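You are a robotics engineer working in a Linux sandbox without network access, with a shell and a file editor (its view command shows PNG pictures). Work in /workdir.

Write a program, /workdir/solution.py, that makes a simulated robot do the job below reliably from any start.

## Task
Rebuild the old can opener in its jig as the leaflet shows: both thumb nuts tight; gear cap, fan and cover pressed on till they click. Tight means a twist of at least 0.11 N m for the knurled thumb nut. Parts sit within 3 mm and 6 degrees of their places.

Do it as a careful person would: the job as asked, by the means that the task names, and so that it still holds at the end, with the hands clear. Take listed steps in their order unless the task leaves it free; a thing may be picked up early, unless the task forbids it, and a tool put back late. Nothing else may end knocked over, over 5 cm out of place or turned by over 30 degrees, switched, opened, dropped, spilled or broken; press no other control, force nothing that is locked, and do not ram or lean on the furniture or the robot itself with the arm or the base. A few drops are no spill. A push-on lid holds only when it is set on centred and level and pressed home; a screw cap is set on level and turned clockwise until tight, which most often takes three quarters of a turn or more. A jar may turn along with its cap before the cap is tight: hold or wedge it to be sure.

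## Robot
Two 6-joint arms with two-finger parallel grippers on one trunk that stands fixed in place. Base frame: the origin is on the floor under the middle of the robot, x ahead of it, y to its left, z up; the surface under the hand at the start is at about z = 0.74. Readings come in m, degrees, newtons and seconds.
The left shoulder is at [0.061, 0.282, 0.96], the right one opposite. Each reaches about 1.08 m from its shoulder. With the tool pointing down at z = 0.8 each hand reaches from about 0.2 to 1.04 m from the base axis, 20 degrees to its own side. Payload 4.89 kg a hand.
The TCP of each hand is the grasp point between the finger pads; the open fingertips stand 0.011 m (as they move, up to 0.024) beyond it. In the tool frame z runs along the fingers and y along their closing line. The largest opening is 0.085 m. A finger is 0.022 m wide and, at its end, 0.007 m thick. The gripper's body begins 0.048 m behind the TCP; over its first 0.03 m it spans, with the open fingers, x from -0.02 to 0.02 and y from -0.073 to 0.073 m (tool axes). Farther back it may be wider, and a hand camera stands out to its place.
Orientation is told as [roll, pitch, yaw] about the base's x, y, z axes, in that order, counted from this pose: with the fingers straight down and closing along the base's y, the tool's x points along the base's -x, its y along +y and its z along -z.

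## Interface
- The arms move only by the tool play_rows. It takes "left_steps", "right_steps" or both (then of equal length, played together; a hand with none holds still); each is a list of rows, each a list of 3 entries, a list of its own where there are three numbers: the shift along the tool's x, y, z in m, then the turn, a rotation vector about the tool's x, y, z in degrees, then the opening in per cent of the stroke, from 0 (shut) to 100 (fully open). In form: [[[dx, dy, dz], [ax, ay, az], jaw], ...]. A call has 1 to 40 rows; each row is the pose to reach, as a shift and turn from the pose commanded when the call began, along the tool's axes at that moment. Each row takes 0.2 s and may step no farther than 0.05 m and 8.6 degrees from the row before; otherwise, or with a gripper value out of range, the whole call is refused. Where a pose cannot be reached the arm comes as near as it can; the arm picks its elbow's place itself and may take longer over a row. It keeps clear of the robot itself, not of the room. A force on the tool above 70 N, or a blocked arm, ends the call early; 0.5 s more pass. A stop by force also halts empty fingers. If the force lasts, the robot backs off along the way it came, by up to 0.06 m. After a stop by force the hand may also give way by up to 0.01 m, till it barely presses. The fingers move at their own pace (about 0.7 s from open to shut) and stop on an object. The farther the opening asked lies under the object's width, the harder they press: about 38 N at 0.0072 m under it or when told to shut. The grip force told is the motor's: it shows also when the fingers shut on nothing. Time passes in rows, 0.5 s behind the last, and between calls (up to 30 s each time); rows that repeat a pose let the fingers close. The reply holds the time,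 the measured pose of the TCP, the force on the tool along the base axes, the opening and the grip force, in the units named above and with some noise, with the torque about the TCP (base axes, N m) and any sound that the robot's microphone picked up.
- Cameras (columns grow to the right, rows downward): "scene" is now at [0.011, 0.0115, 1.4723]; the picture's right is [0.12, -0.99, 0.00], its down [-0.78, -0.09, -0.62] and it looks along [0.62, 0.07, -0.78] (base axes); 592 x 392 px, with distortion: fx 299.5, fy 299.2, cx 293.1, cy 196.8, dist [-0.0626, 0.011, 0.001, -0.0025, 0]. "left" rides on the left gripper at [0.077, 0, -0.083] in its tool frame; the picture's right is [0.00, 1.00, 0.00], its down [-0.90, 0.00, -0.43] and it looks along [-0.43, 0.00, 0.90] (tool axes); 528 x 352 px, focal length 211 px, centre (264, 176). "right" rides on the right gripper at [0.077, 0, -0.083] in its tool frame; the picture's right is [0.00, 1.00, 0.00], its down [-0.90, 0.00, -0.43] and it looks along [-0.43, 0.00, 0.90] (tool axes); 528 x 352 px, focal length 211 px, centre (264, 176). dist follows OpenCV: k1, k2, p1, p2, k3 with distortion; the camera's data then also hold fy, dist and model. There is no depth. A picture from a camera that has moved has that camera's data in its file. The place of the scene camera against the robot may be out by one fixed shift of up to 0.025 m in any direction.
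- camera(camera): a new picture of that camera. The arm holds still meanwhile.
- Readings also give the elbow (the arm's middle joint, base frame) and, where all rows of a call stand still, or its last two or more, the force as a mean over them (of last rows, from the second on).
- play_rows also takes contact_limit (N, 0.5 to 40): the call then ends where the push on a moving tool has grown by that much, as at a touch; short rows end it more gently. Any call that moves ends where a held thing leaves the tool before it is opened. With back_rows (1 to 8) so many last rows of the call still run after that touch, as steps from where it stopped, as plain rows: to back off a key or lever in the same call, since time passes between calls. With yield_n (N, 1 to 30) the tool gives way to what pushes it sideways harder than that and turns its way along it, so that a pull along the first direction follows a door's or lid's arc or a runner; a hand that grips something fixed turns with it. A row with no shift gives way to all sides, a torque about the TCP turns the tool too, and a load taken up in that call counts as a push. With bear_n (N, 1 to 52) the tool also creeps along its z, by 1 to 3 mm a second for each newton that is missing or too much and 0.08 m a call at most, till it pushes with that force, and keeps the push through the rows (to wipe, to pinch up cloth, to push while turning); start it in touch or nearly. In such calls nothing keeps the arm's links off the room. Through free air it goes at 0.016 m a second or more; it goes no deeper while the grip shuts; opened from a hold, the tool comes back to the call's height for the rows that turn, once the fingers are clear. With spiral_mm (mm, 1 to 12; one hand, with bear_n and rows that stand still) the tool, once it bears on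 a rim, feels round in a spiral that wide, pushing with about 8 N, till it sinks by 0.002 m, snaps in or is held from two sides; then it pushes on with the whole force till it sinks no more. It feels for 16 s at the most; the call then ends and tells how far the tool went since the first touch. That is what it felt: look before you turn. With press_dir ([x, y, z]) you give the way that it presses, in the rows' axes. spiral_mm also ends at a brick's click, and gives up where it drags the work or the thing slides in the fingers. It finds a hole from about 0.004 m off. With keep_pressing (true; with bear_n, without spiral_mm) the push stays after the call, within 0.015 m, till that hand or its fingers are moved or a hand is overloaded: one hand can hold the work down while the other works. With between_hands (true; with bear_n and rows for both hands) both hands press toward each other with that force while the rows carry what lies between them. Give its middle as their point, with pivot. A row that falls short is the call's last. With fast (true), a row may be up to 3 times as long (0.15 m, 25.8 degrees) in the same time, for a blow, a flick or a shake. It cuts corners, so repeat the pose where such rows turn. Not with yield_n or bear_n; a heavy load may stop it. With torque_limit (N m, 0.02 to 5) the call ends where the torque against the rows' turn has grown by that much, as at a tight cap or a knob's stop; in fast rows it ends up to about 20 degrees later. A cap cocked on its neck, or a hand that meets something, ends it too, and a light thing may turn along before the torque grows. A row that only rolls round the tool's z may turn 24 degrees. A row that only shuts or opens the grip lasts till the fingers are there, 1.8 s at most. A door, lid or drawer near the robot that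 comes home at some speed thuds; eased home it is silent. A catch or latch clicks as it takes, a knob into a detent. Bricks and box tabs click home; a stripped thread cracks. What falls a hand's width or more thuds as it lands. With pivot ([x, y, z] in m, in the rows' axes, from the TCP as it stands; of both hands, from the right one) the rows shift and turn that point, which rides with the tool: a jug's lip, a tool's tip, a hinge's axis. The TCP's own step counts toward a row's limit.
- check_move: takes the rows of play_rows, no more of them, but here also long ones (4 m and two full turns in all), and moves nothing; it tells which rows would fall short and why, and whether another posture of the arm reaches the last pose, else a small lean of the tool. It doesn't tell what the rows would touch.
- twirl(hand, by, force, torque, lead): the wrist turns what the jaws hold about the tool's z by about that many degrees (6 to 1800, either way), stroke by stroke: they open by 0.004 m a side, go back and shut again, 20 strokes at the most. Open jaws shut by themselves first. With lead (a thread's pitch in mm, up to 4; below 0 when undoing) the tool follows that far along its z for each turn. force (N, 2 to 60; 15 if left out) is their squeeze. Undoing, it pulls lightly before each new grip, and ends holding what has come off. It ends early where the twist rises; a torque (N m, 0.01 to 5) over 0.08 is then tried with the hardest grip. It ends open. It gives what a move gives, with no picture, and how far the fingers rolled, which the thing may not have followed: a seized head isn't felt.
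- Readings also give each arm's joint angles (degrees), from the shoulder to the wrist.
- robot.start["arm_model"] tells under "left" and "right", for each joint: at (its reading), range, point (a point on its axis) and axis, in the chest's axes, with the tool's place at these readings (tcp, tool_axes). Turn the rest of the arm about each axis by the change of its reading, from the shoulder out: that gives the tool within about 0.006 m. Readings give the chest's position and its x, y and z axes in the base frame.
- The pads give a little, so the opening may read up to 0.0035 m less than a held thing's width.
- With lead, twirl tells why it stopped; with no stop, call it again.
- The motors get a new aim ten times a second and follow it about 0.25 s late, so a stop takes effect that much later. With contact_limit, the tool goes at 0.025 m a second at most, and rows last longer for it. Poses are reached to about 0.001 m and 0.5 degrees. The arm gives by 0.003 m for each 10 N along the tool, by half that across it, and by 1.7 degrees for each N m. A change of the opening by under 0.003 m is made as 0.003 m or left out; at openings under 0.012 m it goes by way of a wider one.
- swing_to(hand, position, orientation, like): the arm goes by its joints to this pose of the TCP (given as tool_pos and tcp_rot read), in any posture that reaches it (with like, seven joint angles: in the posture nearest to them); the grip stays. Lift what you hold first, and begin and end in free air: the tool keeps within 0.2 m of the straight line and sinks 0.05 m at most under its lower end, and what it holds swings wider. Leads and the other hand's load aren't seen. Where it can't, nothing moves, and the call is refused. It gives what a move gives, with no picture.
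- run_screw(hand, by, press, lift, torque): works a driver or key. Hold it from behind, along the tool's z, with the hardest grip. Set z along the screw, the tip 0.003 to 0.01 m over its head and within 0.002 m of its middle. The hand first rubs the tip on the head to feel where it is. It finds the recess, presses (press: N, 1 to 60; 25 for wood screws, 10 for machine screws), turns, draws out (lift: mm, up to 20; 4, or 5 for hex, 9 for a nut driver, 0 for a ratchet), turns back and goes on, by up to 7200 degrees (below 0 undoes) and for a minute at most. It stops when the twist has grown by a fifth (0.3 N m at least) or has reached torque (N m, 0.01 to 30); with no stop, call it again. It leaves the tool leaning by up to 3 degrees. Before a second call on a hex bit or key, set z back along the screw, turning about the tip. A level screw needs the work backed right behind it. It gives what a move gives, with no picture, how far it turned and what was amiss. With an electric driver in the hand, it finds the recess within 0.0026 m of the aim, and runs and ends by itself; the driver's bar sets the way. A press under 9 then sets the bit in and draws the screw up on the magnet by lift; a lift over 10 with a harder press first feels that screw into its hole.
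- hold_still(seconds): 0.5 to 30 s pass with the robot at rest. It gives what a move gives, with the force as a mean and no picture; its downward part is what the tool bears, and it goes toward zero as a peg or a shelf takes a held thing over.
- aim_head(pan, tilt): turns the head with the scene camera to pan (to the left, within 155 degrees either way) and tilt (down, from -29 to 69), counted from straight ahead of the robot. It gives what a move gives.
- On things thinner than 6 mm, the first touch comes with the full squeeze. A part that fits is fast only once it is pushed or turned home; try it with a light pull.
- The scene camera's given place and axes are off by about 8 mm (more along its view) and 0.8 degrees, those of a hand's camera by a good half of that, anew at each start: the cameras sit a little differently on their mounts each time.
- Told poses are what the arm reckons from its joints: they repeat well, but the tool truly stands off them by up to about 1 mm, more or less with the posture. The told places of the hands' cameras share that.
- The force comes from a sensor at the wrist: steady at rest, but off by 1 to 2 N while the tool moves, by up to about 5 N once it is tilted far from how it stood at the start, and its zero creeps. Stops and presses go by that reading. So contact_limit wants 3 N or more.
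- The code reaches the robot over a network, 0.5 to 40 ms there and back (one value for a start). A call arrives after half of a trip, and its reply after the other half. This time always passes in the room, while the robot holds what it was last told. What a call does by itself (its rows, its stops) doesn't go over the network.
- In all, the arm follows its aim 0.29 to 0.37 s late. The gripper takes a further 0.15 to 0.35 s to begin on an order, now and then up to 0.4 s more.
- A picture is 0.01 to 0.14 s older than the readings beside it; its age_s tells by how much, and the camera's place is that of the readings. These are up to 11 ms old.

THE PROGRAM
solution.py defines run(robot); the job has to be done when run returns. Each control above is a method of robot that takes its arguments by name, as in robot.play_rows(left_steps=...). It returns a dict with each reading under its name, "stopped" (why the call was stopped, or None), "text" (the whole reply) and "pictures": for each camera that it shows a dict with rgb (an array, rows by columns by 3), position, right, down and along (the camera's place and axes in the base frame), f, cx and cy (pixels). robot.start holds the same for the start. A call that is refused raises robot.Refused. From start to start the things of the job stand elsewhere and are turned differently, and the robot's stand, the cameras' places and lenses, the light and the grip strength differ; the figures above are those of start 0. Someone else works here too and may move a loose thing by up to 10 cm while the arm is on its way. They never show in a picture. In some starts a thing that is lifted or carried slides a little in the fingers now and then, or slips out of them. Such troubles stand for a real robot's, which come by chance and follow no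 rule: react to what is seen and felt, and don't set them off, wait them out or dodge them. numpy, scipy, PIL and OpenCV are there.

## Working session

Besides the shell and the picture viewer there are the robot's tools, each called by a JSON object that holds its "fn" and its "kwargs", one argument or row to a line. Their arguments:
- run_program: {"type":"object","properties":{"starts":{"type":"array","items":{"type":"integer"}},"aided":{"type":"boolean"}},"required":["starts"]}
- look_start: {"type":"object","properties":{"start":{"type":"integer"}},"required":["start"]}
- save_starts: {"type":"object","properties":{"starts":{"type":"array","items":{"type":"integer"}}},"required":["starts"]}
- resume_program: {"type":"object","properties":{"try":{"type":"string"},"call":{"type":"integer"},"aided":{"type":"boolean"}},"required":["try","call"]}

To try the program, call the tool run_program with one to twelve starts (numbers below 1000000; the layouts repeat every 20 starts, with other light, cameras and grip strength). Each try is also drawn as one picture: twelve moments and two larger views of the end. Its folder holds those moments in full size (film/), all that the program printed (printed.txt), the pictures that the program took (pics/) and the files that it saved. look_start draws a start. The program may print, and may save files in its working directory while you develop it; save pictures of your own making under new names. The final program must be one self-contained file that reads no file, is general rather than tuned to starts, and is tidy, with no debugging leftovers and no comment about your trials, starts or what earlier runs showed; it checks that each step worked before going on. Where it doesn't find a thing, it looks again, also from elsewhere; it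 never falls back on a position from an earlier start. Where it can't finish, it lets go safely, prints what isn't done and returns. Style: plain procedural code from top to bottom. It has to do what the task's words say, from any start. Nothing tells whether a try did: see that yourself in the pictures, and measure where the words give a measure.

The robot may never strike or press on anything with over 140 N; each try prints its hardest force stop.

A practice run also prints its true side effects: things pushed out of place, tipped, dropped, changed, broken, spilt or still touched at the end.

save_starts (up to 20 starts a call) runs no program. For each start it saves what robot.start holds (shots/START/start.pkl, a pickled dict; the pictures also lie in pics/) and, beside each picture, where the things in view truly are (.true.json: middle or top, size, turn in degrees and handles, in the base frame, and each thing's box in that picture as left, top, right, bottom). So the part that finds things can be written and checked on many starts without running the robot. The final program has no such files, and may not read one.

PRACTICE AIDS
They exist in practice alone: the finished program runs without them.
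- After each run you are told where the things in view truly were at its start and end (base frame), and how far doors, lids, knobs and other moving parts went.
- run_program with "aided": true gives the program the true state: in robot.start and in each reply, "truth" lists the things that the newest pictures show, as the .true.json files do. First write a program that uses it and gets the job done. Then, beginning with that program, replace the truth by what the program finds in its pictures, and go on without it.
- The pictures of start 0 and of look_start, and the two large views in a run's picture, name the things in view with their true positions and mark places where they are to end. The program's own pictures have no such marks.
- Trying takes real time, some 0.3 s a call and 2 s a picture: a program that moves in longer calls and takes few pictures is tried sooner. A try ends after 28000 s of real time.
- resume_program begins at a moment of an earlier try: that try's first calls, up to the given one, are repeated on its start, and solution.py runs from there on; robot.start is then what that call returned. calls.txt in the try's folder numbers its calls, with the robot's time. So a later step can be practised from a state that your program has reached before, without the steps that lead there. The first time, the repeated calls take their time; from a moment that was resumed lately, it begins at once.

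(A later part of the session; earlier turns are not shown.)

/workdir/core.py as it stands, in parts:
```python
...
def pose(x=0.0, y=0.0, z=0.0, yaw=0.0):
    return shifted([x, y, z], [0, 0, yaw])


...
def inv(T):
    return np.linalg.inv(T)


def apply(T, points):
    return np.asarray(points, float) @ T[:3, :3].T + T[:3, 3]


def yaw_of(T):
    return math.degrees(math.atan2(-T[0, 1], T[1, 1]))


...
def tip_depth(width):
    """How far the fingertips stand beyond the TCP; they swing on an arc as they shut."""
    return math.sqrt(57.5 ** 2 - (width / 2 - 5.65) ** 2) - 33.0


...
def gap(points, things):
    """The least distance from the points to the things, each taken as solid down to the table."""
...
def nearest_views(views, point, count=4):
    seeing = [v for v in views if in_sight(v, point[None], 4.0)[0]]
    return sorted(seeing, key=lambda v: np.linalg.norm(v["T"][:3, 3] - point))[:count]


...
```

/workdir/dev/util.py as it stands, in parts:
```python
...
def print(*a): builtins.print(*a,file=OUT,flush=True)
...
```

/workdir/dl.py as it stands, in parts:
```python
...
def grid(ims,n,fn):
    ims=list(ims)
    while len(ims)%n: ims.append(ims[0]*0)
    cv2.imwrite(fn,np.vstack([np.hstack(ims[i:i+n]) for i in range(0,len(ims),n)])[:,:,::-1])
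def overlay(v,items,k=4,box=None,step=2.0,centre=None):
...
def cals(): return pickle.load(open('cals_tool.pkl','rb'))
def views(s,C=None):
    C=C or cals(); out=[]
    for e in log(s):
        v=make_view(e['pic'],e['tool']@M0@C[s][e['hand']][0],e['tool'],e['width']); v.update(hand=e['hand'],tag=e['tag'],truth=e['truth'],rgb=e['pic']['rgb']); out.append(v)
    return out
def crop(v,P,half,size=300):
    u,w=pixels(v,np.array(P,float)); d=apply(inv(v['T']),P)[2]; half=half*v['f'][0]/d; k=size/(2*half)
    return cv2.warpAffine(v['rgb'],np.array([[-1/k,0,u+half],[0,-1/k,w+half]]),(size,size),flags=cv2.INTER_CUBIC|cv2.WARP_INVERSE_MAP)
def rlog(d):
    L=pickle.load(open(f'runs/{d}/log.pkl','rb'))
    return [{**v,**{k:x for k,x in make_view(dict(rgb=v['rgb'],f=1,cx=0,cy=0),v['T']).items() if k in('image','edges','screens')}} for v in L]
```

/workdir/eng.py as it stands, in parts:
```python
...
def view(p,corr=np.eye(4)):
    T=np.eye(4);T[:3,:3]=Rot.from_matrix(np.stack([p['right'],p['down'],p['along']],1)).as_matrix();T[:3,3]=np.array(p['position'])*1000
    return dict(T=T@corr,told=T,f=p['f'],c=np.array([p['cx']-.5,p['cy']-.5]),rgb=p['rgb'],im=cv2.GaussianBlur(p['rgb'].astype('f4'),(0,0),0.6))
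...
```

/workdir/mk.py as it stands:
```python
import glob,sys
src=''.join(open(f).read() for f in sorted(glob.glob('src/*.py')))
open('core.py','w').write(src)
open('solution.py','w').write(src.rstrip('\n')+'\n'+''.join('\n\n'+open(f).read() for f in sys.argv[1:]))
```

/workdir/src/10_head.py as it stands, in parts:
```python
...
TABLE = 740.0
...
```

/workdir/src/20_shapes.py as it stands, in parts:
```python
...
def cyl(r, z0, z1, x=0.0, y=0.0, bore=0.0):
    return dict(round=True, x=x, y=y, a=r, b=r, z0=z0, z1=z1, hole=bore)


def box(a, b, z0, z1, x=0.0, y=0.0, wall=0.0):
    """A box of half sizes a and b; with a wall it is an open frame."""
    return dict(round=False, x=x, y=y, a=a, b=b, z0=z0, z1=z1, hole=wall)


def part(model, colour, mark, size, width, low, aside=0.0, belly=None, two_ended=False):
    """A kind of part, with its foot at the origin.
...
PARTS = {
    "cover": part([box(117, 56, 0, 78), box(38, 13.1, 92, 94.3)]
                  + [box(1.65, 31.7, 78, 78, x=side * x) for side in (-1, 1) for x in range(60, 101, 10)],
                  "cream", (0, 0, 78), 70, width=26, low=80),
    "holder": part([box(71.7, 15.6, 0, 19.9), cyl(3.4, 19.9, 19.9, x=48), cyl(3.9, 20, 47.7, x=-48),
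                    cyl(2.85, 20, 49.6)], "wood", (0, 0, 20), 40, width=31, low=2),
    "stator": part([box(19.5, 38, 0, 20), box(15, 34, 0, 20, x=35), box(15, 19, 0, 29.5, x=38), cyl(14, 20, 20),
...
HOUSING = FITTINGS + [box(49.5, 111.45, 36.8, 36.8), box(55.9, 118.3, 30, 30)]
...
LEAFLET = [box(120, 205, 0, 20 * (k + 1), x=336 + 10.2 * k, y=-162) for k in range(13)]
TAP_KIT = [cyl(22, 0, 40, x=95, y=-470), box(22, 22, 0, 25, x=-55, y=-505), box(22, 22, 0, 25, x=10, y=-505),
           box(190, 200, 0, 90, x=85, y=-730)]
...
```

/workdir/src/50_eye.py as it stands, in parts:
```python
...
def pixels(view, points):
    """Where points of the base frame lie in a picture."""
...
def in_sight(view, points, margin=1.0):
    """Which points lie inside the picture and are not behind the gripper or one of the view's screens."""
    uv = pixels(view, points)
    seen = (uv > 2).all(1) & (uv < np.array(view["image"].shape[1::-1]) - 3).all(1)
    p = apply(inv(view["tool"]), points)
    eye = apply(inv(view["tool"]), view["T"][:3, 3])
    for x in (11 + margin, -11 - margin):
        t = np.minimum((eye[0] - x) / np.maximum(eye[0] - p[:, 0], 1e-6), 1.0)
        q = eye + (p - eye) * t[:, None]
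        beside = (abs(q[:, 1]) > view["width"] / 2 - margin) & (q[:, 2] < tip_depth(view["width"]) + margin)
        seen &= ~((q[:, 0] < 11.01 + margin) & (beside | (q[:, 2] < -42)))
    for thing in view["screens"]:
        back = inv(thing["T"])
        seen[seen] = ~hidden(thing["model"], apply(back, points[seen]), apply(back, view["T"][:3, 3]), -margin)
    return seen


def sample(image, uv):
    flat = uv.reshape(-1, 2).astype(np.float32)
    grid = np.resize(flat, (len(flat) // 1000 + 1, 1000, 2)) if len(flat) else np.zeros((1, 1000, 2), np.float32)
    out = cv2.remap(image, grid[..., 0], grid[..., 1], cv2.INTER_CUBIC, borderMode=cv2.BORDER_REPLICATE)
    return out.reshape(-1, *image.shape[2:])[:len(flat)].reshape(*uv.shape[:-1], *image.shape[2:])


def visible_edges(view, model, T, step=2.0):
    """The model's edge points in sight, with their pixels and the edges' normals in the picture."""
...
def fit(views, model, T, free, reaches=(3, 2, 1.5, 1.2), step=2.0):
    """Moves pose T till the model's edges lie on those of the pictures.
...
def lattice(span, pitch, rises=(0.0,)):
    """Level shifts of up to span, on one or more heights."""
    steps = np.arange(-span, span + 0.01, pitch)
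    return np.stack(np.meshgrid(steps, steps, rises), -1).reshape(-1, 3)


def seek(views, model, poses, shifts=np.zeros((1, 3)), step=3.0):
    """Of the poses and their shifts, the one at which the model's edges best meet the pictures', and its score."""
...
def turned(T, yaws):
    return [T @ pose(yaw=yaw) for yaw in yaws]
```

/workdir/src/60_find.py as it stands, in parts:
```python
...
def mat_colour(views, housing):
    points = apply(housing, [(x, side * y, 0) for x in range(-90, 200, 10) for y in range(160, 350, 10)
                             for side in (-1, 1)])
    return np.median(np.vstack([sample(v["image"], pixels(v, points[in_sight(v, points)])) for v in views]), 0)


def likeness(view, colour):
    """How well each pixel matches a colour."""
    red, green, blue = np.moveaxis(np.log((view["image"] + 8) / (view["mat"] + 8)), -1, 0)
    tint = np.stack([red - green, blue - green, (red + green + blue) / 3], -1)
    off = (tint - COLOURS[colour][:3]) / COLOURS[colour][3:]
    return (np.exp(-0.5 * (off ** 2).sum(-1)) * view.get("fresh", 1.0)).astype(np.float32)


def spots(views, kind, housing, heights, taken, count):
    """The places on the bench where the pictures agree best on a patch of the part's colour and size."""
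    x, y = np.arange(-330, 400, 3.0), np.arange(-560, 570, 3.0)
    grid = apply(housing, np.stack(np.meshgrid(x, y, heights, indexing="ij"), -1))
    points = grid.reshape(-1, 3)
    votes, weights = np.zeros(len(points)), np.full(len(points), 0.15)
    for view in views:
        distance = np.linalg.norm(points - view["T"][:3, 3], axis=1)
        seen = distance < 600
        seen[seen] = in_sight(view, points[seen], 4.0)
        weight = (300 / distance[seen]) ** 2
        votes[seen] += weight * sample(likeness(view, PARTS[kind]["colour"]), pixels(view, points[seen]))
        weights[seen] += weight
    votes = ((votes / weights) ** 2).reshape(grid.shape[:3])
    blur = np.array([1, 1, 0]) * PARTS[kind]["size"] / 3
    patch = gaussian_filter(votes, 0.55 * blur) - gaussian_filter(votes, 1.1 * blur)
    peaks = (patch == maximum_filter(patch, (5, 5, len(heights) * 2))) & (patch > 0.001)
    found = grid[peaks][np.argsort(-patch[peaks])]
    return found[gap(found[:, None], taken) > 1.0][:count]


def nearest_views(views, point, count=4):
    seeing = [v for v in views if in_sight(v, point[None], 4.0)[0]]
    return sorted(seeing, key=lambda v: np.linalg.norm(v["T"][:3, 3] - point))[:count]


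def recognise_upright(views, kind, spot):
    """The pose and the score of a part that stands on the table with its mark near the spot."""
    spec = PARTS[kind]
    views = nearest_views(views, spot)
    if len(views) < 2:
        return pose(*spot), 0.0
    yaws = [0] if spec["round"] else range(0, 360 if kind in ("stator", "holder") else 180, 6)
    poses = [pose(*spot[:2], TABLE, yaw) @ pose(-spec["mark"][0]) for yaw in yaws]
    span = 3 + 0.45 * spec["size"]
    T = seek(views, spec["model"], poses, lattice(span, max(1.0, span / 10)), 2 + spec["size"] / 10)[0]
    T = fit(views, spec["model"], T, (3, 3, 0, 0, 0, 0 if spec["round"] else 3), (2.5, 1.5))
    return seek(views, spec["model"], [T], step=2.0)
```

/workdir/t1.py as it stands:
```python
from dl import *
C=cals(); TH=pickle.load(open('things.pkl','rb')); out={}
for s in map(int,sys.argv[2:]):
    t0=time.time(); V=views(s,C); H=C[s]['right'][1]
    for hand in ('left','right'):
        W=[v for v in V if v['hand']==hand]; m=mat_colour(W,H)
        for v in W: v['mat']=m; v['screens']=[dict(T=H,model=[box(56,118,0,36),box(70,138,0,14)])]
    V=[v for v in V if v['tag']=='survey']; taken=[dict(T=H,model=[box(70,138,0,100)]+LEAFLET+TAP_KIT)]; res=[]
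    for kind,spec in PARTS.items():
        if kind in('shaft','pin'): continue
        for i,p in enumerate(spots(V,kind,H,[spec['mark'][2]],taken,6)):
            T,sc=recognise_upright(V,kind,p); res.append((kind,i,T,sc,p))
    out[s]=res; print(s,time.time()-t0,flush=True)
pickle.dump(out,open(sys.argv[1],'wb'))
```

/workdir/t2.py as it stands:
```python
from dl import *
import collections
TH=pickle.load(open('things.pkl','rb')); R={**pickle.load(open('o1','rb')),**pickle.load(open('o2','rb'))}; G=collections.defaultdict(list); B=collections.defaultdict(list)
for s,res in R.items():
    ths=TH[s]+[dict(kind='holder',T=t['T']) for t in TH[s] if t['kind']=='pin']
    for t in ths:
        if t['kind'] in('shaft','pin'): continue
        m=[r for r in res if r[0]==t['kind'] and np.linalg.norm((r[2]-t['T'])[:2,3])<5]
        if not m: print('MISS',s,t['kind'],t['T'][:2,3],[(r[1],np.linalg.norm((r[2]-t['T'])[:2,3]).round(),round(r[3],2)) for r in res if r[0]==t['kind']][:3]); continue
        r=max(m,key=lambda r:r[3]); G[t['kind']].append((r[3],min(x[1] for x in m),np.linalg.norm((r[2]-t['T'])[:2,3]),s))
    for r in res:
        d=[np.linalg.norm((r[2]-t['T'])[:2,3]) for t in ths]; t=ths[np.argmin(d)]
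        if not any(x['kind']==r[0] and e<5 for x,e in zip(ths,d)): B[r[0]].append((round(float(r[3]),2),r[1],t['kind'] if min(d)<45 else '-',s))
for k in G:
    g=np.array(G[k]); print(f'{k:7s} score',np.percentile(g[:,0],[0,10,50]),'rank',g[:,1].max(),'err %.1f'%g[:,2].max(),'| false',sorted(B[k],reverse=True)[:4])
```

View /workdir/v/a.png

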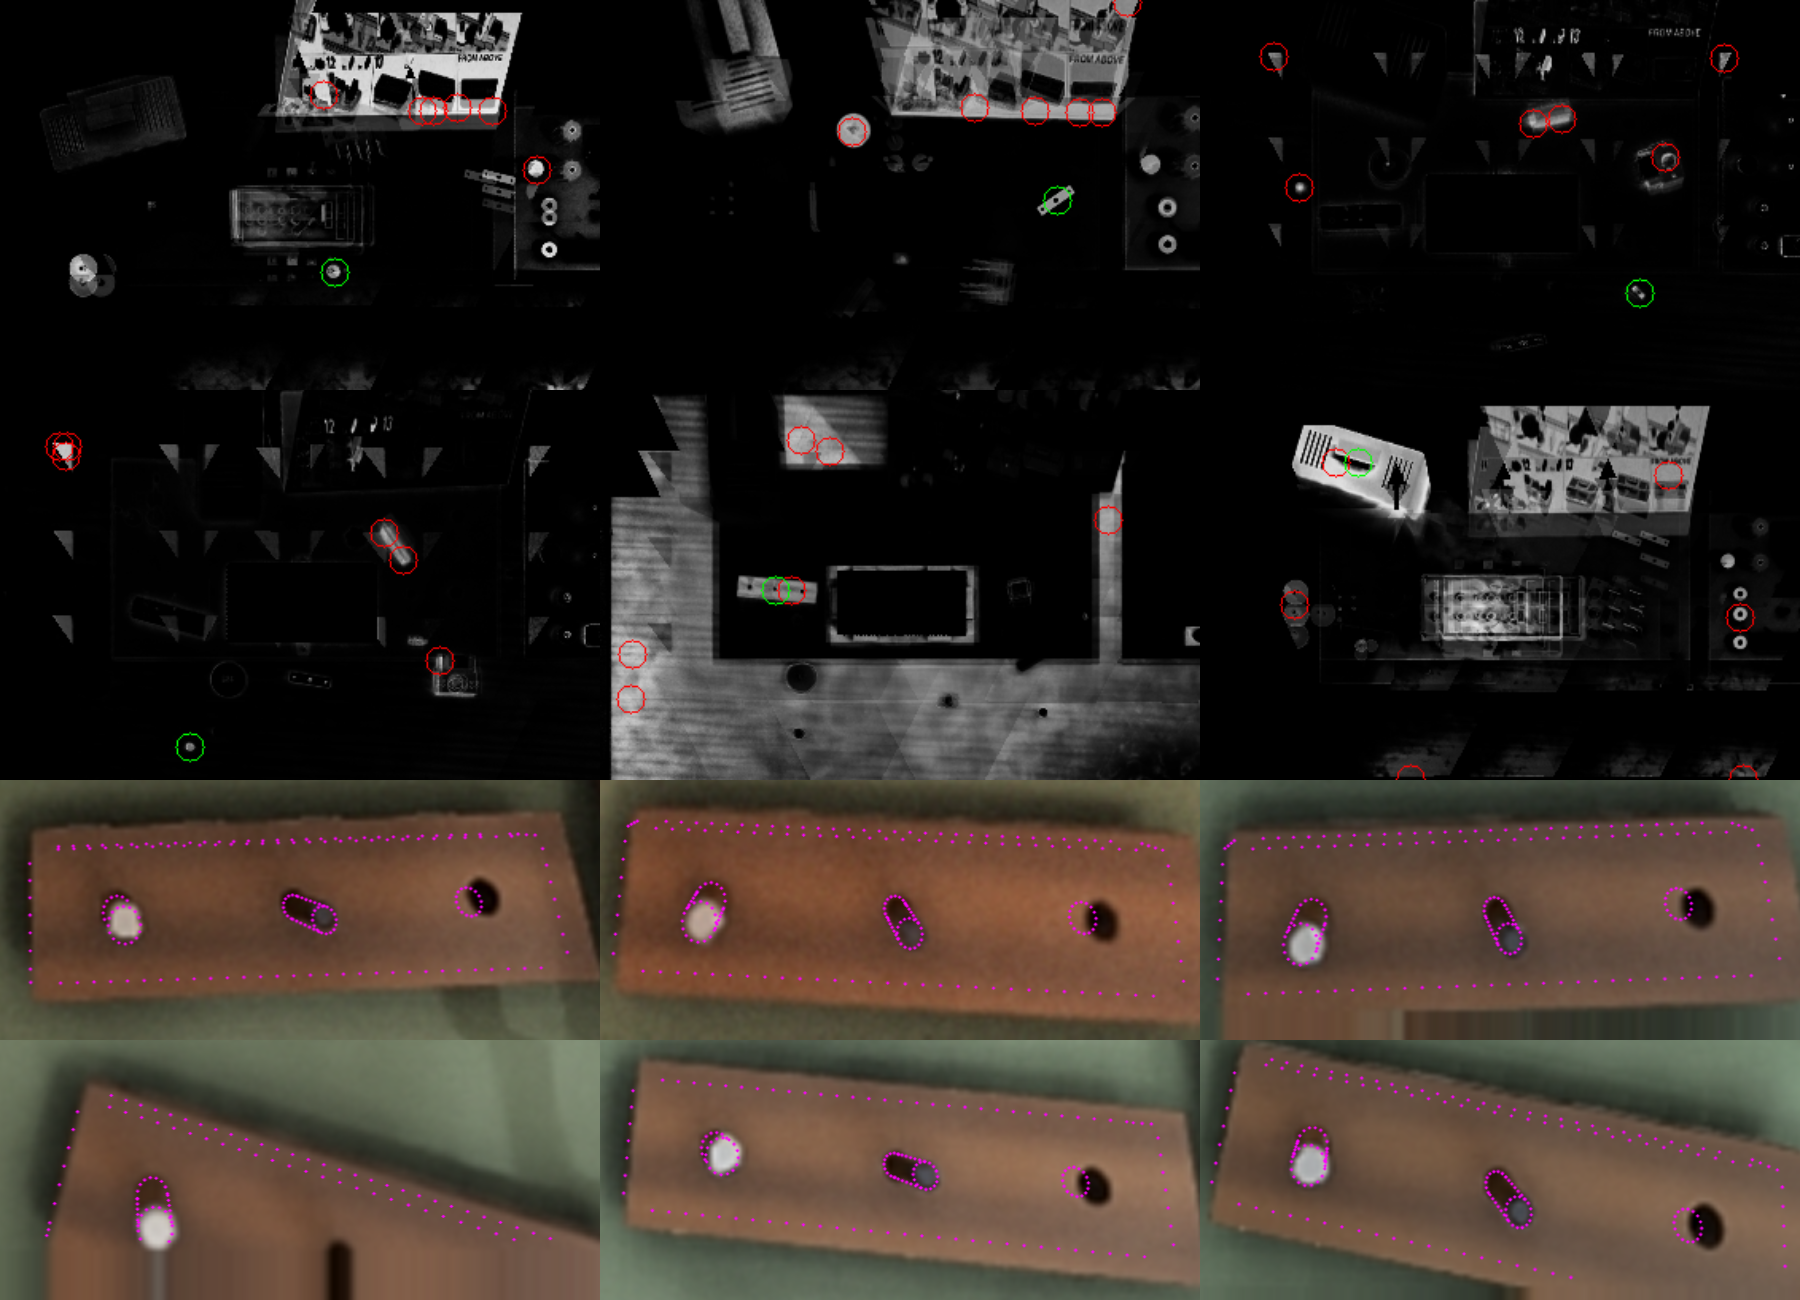

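```bash
cd /workdir; python3 - <<'E'
s=open('/workdir/src/50_eye.py').read()
a=s.index('    p = apply(inv(view["tool"]), points)\n'); b=s.index('        back = inv(thing["T"])')
s=s[:a]+'''    tip, inner = tip_depth(view["width"]), view["width"] / 2
    gripper = [box(20, 120, -130, -45)] + [s for side in (-1, 1) for s in (
        box(11, 7, -30, tip, y=side * (inner + 7)), box(20, 30, -50, tip - 38, y=side * (inner + 28)),
        box(12, 10, -50, tip - 22, y=side * (inner + 12)))]
    for thing in [dict(T=view["tool"], model=gripper)] + view["screens"]:
'''+s[b:]
open('/workdir/src/50_eye.py','w').write(s)
E
python3 mk.py; cat > t3.py <<'E'
from dl import *
from scipy.optimize import minimize
C=cals(); TH=pickle.load(open('things.pkl','rb')); cases=[]
for s in (0,7,3,1,5,9):
    V=[v for v in views(s,C) if v['tag']=='survey']
    t=[t for t in TH[s] if t['kind']=='pin'][0]; u=[t for t in TH[s] if t['kind']=='shaft'][0]; d=(t['T']-u['T'])[:2,3]; T=pose(*t['T'][:2,3],TABLE,np.degrees(np.arctan2(d[1],d[0])))
    cases.append((nearest_views(V,T[:3,3],3),T)); print(np.linalg.norm(d).round(1),end=' ')
def make(p): return [box(p[0],p[1],0,p[2],x=p[3]),cyl(p[5],p[2],p[2],x=p[4]),cyl(3.9,p[2],47.7,x=-p[6]),cyl(2.85,p[2],49.6)]
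p=np.array([74.5,18,20,2.5,52,4.3,48.])
def score(p): return np.mean([seek(W,make(p),turned(T,(-1,0,1)),lattice(1,.5),3)[1] for W,T in cases])
for it in range(2):
    for i in range(7):
        ds=np.array([-1.5,-.7,0,.7,1.5]); sc=[score(p+np.eye(7)[i]*d) for d in ds]; p[i]+=ds[np.argmax(sc)]
    print(p,max(sc))
L=rlog('018_start3'); ims=[]
for v in [L[5],L[3],cases[0][0][0]]:
    y,x=np.mgrid[:352,:528]; P=apply(v['T'],np.stack([(x-264)/211,(y-176)/211,0*x+1],-1).reshape(-1,3)*400)
    m=in_sight(v,P).reshape(352,528); im=v['rgb'].copy(); im[~m,0]=im[~m,0]//2+100; ims.append(im[::-1,::-1])
grid(ims,3,'v/a.png')
E
python3 t3.py
```

```text
48.0 47.0 48.0 47.8 48.2 47.7 [75.2 19.5 20.   4.  52.   4.3 48. ] 0.8146888219783545
[75.2 20.2 19.3  4.  52.   4.3 48. ] 0.8167820876343962
```

View /workdir/v/a.png

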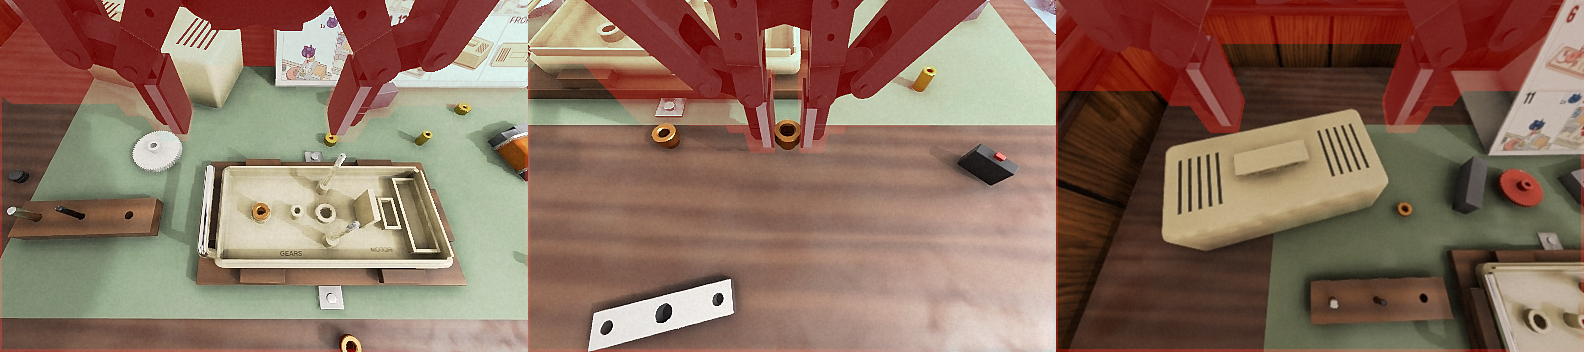

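```bash
cd /workdir; python3 - <<'E'
s=open('src/20_shapes.py').read()
s=s.replace('''part([box(71.7, 15.6, 0, 19.9), cyl(3.4, 19.9, 19.9, x=48), cyl(3.9, 20, 47.7, x=-48),
                    cyl(2.85, 20, 49.6)], "wood", (0, 0, 20), 40, width=31, low=2),''','''part([box(75.5, 20, 0, 20), cyl(4.3, 20, 20, x=48), cyl(3.9, 20, 47.7, x=-52),
                    cyl(2.85, 20, 49.6, x=-4)], "wood", (0, 0, 20), 50, width=40, low=2),''')
s=s.replace('"cream", (0, 0, 78), 70,','"cream", (0, 0, 78), 100,')
open('src/20_shapes.py','w').write(s)
s=open('src/60_find.py').read()
a=s.index('def spots('); b=s.index('def nearest_views')
s=s[:a]+'''def overview(views, housing, height):
    """A grid of points at that height over the bench, and how well and where each picture shows them."""
    grid = apply(housing, np.stack(np.meshgrid(np.arange(-330, 420, 3.0), np.arange(-540, 570, 3.0), height,
                                               indexing="ij"), -1))[:, :, 0]
    sights = []
    for view in views:
        distance = np.linalg.norm(grid - view["T"][:3, 3], axis=2)
        seen = distance < 550
        seen[seen] = in_sight(view, grid[seen], 3.0)
        sights.append((view, seen, pixels(view, grid[seen]), (300 / distance[seen]) ** 2))
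    return grid, sights


def spots(views, kind, housing, heights, taken, count):
    """The places on the bench where the pictures agree best on a patch of the part's colour and size."""
    spec = PARTS[kind]
    blur = spec["size"] / 3
    found = []
    for height in heights:
        grid, sights = overview(views, housing, height)
        votes, weights = np.zeros(grid.shape[:2]), np.full(grid.shape[:2], 0.2)
        for view, seen, uv, weight in sights:
            votes[seen] += weight * sample(likeness(view, spec["colour"]), uv)
            weights[seen] += weight
        votes = (votes / weights) ** 2
        patch = gaussian_filter(votes, 0.55 * blur) - gaussian_filter(votes, 1.1 * blur)
        peaks = (patch == maximum_filter(patch, 5)) & (patch > 0.001)
        peaks[peaks] = gap(grid[peaks][:, None], taken) > 1.0
        found += zip(patch[peaks], grid[peaks])
    best = []
    for _, spot in sorted(found, key=lambda f: -f[0]):
        if len(best) < count and all(np.linalg.norm((spot - other)[:2]) > 15 for other in best):
            best.append(spot)
    return best


'''+s[b:]
a=s.index('def recognise_upright')
s=s[:a]+'''def recognise_upright(views, kind, spot):
    """The pose and the score of a part that stands on the table with its mark near the spot."""
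    spec = PARTS[kind]
    size, model = spec["size"], spec["model"]
    views = nearest_views(views, spot)
    if len(views) < (2 if size < 60 else 1):
        return pose(*spot), 0.0
    yaws = [0] if spec["round"] else np.arange(0, 360 if kind in ("stator", "holder") else 180, min(9, 300 / size))
    poses = [pose(*spot[:2], TABLE, yaw) @ pose(-spec["mark"][0]) for yaw in yaws]
    T = seek(views[:3], model, poses, lattice(3 + 0.6 * size, 1 + size / 40), 2 + size / 10)[0]
    T = fit(views, model, T, (3, 3, 0, 0, 0, 0 if spec["round"] else 3), (2.5, 1.5))
    return seek(views, model, [T], step=2.0)


'''
open('src/60_find.py','w').write(s)
s=open('t1.py').read()
s=s.replace("model=[box(56,118,0,36),box(70,138,0,14)])]","model=[box(56,118,0,36),box(70,138,0,14)]+LEAFLET[::2]+TAP_KIT)]")
s=s.replace("""        for i,p in enumerate(spots(V,kind,H,[spec['mark'][2]],taken,6)):
            T,sc=recognise_upright(V,kind,p); res.append((kind,i,T,sc,p))
""","""        got=0
        for i,p in enumerate(spots(V,kind,H,[spec['mark'][2]],taken,8 if spec['size']<40 else 3)):
            T,sc=recognise_upright(V,kind,p); res.append((kind,i,T,sc,p))
        if spec['size']>12:
            r=max([r for r in res if r[0]==kind],key=lambda r:r[3])
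            if r[3]>.55:
                th=dict(T=r[2],model=spec['model']); taken.append(th)
                if kind=='cover':
                    for v in V: v['screens'].append(th)
""")
open('t1.py','w').write(s)
s=open('t2.py').read()
s=s.replace("[dict(kind='holder',T=t['T']) for t in TH[s] if t['kind']=='pin']","[dict(kind='holder',T=t['T']+(t['T']-u['T'])/12) for t in TH[s] if t['kind']=='pin' for u in TH[s] if u['kind']=='shaft']")
s=s.replace("(r[1],np.linalg.norm((r[2]-t['T'])[:2,3]).round(),round(r[3],2))","(r[1],int(np.linalg.norm((r[2]-t['T'])[:2,3])),int(np.linalg.norm(r[4][:2]-t['T'][:2,3])),round(float(r[3]),2))")
open('t2.py','w').write(s)
E
python3 mk.py; (python3 t1.py o1 0 1 2 3 4 5 6 7 8 9 | tail -1 & python3 t1.py o2 10 11 12 13 14 15 16 17 18 19 | tail -1; wait); python3 t2.py
```

```text
19 44.0574107170105
9 38.01597595214844
MISS 0 rotor [501. -59.] [(0, 430, 430, 0.0), (1, 418, 409, 0.18), (2, 362, 367, 0.16)]
MISS 2 rotor [908. 205.] [(0, 151, 141, 0.23), (1, 424, 429, 0.19), (2, 623, 623, 0.0)]
MISS 4 rotor [833. -82.] [(0, 369, 369, 0.0), (1, 234, 238, 0.17), (2, 61, 55, 0.2)]
MISS 5 holder [736.67 286.  ] [(0, 290, 290, 0.0), (1, 271, 300, 0.28), (2, 638, 638, 0.28)]
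MISS 7 rotor [845.  -9.] [(0, 161, 164, 0.28), (1, 245, 253, 0.21), (2, 191, 189, 0.23)]
MISS 8 cover [921. 203.] [(0, 6, 51, 0.62), (1, 235, 288, 0.27), (2, 498, 458, 0.14)]
MISS 13 rotor [519. 165.] [(0, 579, 582, 0.22), (1, 495, 496, 0.24), (2, 521, 529, 0.19)]
MISS 16 rotor [769.  14.] [(0, 408, 408, 0.0), (1, 62, 64, 0.26), (2, 482, 482, 0.0)]
bush    score [0.77 0.8  0.84] rank 1.0 err 1.0 | false [(0.79, 3, 'nut', 18), (0.76, 3, 'nut', 12), (0.76, 3, 'nut', 2), (0.76, 2, 'nut', 19)]
gear    score [0.77 0.78 0.81] rank 3.0 err 1.0 | false [(0.58, 4, '-', 1), (0.52, 7, '-', 9), (0.52, 2, '-', 19), (0.51, 7, '-', 13)]
idler   score [0.81 0.83 0.85] rank 0.0 err 1.5 | false [(0.43, 1, 'switch', 13), (0.39, 1, 'switch', 10), (0.37, 1, 'switch', 2), (0.36, 1, 'switch', 14)]
spacer  score [0.71 0.74 0.78] rank 3.0 err 1.5 | false [(0.6, 4, 'bush', 12), (0.59, 6, '-', 3), (0.59, 5, 'bush', 11), (0.58, 6, 'bush', 16)]
stator  score [0.65 0.68 0.73] rank 1.0 err 1.9 | false [(0.37, 5, 'shaft', 13), (0.37, 5, 'shaft', 4), (0.36, 5, 'shaft', 10), (0.36, 5, '-', 11)]
bridge  score [0.84 0.86 0.88] rank 7.0 err 0.9 | false [(0.76, 7, '-', 8), (0.76, 3, '-', 11), (0.73, 4, '-', 1), (0.59, 2, '-', 2)]
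switch  score [0.61 0.65 0.69] rank 3.0 err 1.6 | false [(0.66, 7, '-', 6), (0.63, 5, '-', 3), (0.61, 5, '-', 8), (0.57, 7, '-', 3)]
weight  score [0.7  0.71 0.75] rank 0.0 err 1.3 | false [(0.57, 7, 'bridge', 11), (0.52, 1, 'stator', 12), (0.52, 1, 'stator', 9), (0.49, 2, 'stator', 4)]
cap     score [0.62 0.66 0.72] rank 0.0 err 1.7 | false [(0.58, 2, 'switch', 12), (0.57, 2, 'switch', 9), (0.57, 1, 'switch', 13), (0.56, 1, 'switch', 14)]
nut     score [0.75 0.79 0.82] rank 2.0 err 1.8 | false [(0.7, 5, 'bush', 18), (0.7, 5, 'bush', 17), (0.69, 5, 'bush', 13), (0.69, 4, 'bush', 18)]
fan     score [0.73 0.78 0.8 ] rank 0.0 err 1.4 | false [(0.84, 2, '-', 17), (0.83, 2, '-', 4), (0.83, 2, '-', 2), (0.82, 3, '-', 3)]
cover   score [0.86 0.86 0.88] rank 1.0 err 2.0 | false [(0.88, 0, '-', 11), (0.86, 0, '-', 13), (0.85, 0, '-', 2), (0.62, 0, 'cover', 8)]
holder  score [0.77 0.78 0.81] rank 1.0 err 1.1 | false [(0.31, 1, '-', 18), (0.31, 0, 'nut', 15), (0.31, 0, '-', 16), (0.3, 2, '-', 11)]
rotor   score [0.6  0.68 0.71] rank 4.0 err 1.3 | false [(0.33, 7, '-', 12), (0.32, 5, '-', 9), (0.31, 4, '-', 17), (0.31, 1, '-', 9)]
```

```bash
cd /workdir; cat >> src/60_find.py <<'E'
def colour_share(views, kind, T):
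    """How much of the part's outline in the pictures is filled with its colour."""
    shares = [0.0] * (not views)
    for view in views:
        uv = visible_edges(view, PARTS[kind]["model"], T)[1]
        inside = np.zeros(view["image"].shape[:2], np.uint8)
        if len(uv) > 2:
            cv2.fillConvexPoly(inside, cv2.convexHull(np.rint(uv).astype(np.int32)), 1)
        shares.append(cv2.mean(likeness(view, PARTS[kind]["colour"]), inside)[0])
    return float(np.mean(shares))


E
python3 mk.py; cat > t3.py <<'E'
from dl import *
import collections, core
C=cals(); TH=pickle.load(open('things.pkl','rb')); R={**pickle.load(open('o1','rb')),**pickle.load(open('o2','rb'))}; G=collections.defaultdict(list); B=collections.defaultdict(list); ims=[]
for s,res in R.items():
    V=views(s,C); H=C[s]['right'][1]
    for hand in ('left','right'):
        W=[v for v in V if v['hand']==hand]; m=mat_colour(W,H)
        for v in W: v['mat']=m; v['screens']=[dict(T=H,model=[box(56,118,0,36),box(70,138,0,14)]+LEAFLET[::2]+TAP_KIT)]
    V=[v for v in V if v['tag']=='survey']
    for r in res:
        if r[3]<.55 or r[0] in('cover','holder'): continue
        ok=any(t['kind']==r[0] and np.linalg.norm((r[2]-t['T'])[:2,3])<5 for t in TH[s])
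        c=colour_share(nearest_views(V,r[4]),r[0],r[2])
        (G if ok else B)[r[0]].append((round(float(r[3]),2),round(c,2),s,*map(int,(inv(H)@r[2])[:2,3])))
    if s in(0,2,4,7,13,16):
        t=[t for t in TH[s] if t['kind']=='rotor'][0]; P=apply(t['T'],[0,0,55]); W=nearest_views(V,P); ims+=[crop(v,P,45,200) for v in (W*4)[:3]]
for k in G:
    g=np.array(G[k]); print(f'{k:7s} colour',np.percentile(g[:,1],[0,10,50]),'| false',sorted(B[k],key=lambda b:-b[0]-b[1]/2)[:4])
grid(ims,9,'v/a.png')
E
python3 t3.py
```

```text
stator  colour [0.07 0.07 0.08] | false []
gear    colour [0.46 0.53 0.62] | false [(0.58, 0.33, 1, 232, 8)]
idler   colour [0.51 0.63 0.72] | false []
weight  colour [0.36 0.41 0.48] | false [(0.57, 0.15, 11, -116, -423)]
bridge  colour [0.27 0.31 0.53] | false [(0.73, 0.55, 1, 222, -4), (0.59, 0.6, 2, 216, 8), (0.58, 0.61, 2, 213, 7), (0.76, 0.0, 8, 63, 8)]
fan     colour [0.43 0.49 0.52] | false [(0.84, 0.27, 17, -56, -488), (0.83, 0.28, 2, -56, -489), (0.82, 0.28, 3, -54, -486), (0.82, 0.28, 3, 14, -488)]
switch  colour [0.19 0.21 0.26] | false [(0.63, 0.23, 3, 59, -287), (0.66, 0.12, 6, 239, 43), (0.61, 0.2, 8, -81, -381), (0.57, 0.27, 12, 248, 42)]
bush    colour [0.35 0.42 0.47] | false [(0.76, 0.3, 12, -134, -261), (0.79, 0.22, 18, -152, -187), (0.76, 0.27, 8, -121, -231), (0.76, 0.27, 19, -117, -194)]
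nut     colour [0.38 0.44 0.5 ] | false [(0.67, 0.27, 0, -77, 192), (0.65, 0.3, 11, 65, 210), (0.69, 0.2, 18, -141, 65), (0.67, 0.22, 17, -111, 46)]
spacer  colour [0.24 0.32 0.38] | false [(0.56, 0.33, 11, 62, 210), (0.59, 0.24, 11, -177, 36), (0.57, 0.27, 5, -244, 196), (0.6, 0.17, 12, -156, 259)]
cap     colour [0.34 0.37 0.43] | false [(0.56, 0.3, 14, 108, -333), (0.57, 0.26, 13, 180, -222), (0.57, 0.23, 9, -204, -71), (0.58, 0.19, 12, -4, -347)]
rotor   colour [0.19 0.3  0.36] | false []
```

View /workdir/v/a.png

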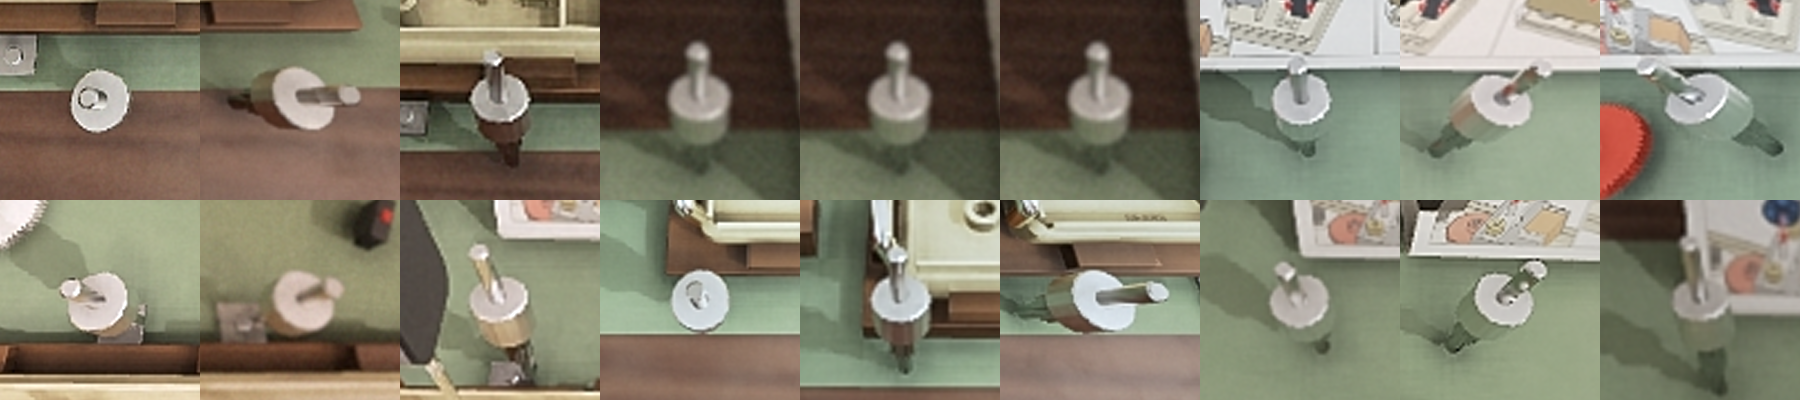

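```bash
cd /workdir; cat > t3.py <<'E'
from dl import *
C=cals(); TH=pickle.load(open('things.pkl','rb')); ims=[]
for s,x,y in ((3,59,-287),(6,239,43),(8,-81,-381),(11,-116,-423),(11,65,210)):
    V=[v for v in views(s,C) if v['tag']=='survey']; H=C[s]['right'][1]; P=apply(H,[x,y,10]); ims+=[crop(v,P,40,200) for v in (nearest_views(V,P)*2)[:2]]
    print(s,[(t['kind'],(inv(H)@t['T'])[:2,3].round()) for t in TH[s] if t['kind'] in('switch','cap')])
for s in (1,5):
    V=[v for v in views(s,C) if v['tag']=='survey']; H=C[s]['right'][1]
    for x,y in ((90,-460),(14,-488),(-56,-488),(88,-540),(180,-540)):
        P=apply(H,[x,y,20]); W=nearest_views(V,P,4)
        b=max(((seek(W,[cyl(r,z,z)],[pose(*P[:2],TABLE)],lattice(15,1.5)),r,z) for r in range(8,23,2) for z in range(6,60,4)),key=lambda a:a[0][1])
        print(s,len(W),(inv(H)@b[0][0])[:2,3],round(b[0][1],2),b[1:]); ims.append(crop(W[-1],P,45,200))
grid(ims,10,'v/a.png')
E
python3 t3.py
```

```text
3 [('switch', array([-148., -257.])), ('cap', array([ 51., 386.]))]
6 [('switch', array([  94., -345.])), ('cap', array([140., 101.]))]
8 [('switch', array([  25., -440.])), ('cap', array([188., 336.]))]
11 [('switch', array([ 168., -184.])), ('cap', array([-137.,   82.]))]
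11 [('switch', array([ 168., -184.])), ('cap', array([-137.,   82.]))]
1 2 [  90. -460.] 0.82 (16, 22)
1 2 [   9.5 -492.5] 0.89 (16, 18)
1 1 [ -57.51 -503.  ] 0.85 (18, 6)
1 1 [  87.99 -550.5 ] 0.7 (8, 10)
1 1 [ 171.  -535.5] 0.63 (20, 26)
5 2 [  90.  -461.5] 0.78 (18, 22)
5 2 [  11. -494.] 0.87 (16, 18)
5 2 [ -59. -497.] 0.84 (16, 14)
5 2 [  92.5 -549. ] 0.51 (8, 50)
5 1 [ 180. -555.] 0.44 (8, 6)
```

View /workdir/v/a.png

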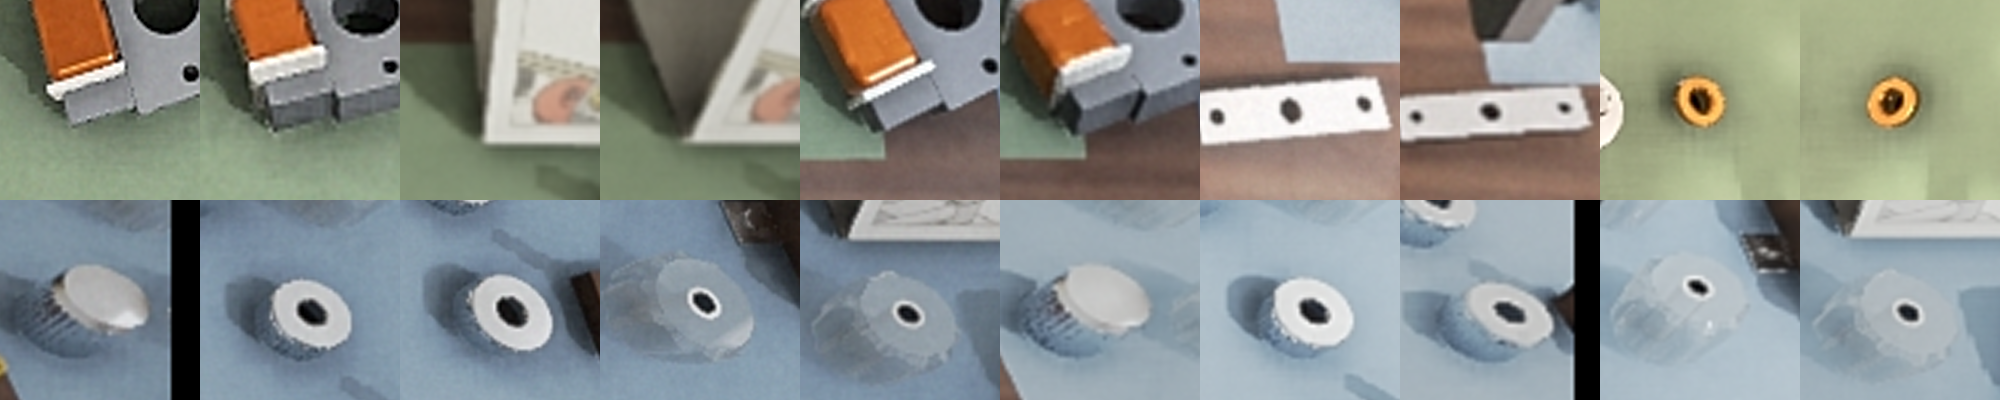

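```bash
cd /workdir
cat > src/25_steps.py <<'E'
def step(kind, x, y, entry, seat, rest=None, yaw=0.0, finish=None):
    """Where a part goes: the heights of its foot as it meets its place, as it comes to rest and when it is home."""
    return dict(kind=kind, entry=entry, rest=rest or seat, finish=finish, T=pose(x, y, seat, yaw))


E
rm src/25_steps.py; cat > t3.py <<'E'
from dl import *
PLAN=[('bush',0,72,17,0),('bush',0,0,17,0),('shaft',0,72,16,0),('pin',0,33,16,0),('gear',0,72,32,0),('cap',0,72,54,0),('idler',0,33,31.7,0),('rotor',0,0,16,0),
 ('spacer',30,0,34,0),('spacer',-30,0,34,0),('stator',0,0,54,-90),('bridge',0,0,74,-90),('nut',30,0,82,0),('nut',-30,0,82,0),('fan',0,0,91,0),('switch',0,-70,16,-90),('weight',0,-96.8,16,-90),('cover',0,0,30,90)]
def placed(i):
    kind,x,y,z,yaw=PLAN[i]; T=pose(x,y,z,yaw); out=[]
    for s in PARTS[kind]['model']:
        p=apply(T,[s['x'],s['y'],0]); a,b=(s['b'],s['a']) if yaw%180 else (s['a'],s['b'])
        out.append(dict(s,x=p[0],y=p[1],z0=s['z0']+z,z1=s['z1']+z,a=a,b=b))
    return out
if __name__=='__main__':
  C=cals(); ims=[]
  for s in (3,1):
    L=rlog(f'018_start{s}'); H=C[s]['right'][1]; model=HOUSING+[x for i in range(12) for x in placed(i)]
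    for v in [v for v in L if v['tag'][:2] in (('done','bridge'),('over','nut'))]:
        if v['tag'][0]=='over': v['screens']=[dict(T=v['tool']@v['tag'][2],model=PARTS['nut']['model'])]
        T=fit([v],model,seek([v],model,turned(H,(-2,-1,0,1,2)),lattice(4,.5),4)[0],(1,1,0,0,0,1),(2,1.5,1.2)); print(s,v['tag'][0],(inv(H)@T)[:2,3],yaw_of(inv(H)@T))
        ims.append(overlay(v,[(model,T)]+[(t['model'],t['T']) for t in v['screens']],3,(900,620),centre=apply(T,[0,0,80])))
  grid(ims,2,'v/a.png')
E
python3 t3.py; grep -A3 "thumb nut" runs/018_start3/printed.txt | tail -5 | cut -c1-300; ls runs/018_start3
```

```text
3 done [-0.35  0.63] 0.20423453954214826
3 over [-0.34  0.37] 0.2836876238468955
1 done [0.16 0.19] -0.2529593900559574
1 over [0.31 0.51] 0.009656598819903337
calls.txt
film
film.png
log.pkl
out.txt
pics
printed.txt
solution.py
state_0.pkl
state_104.pkl
state_117.pkl
state_125.pkl
state_139.pkl
state_146.pkl
state_158.pkl
state_16.pkl
state_165.pkl
state_179.pkl
state_186.pkl
state_198.pkl
state_205.pkl
state_217.pkl
state_224.pkl
state_236.pkl
state_24.pkl
state_243.pkl
state_258.pkl
state_36.pkl
state_43.pkl
state_58.pkl
state_65.pkl
state_77.pkl
state_84.pkl
state_97.pkl
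```

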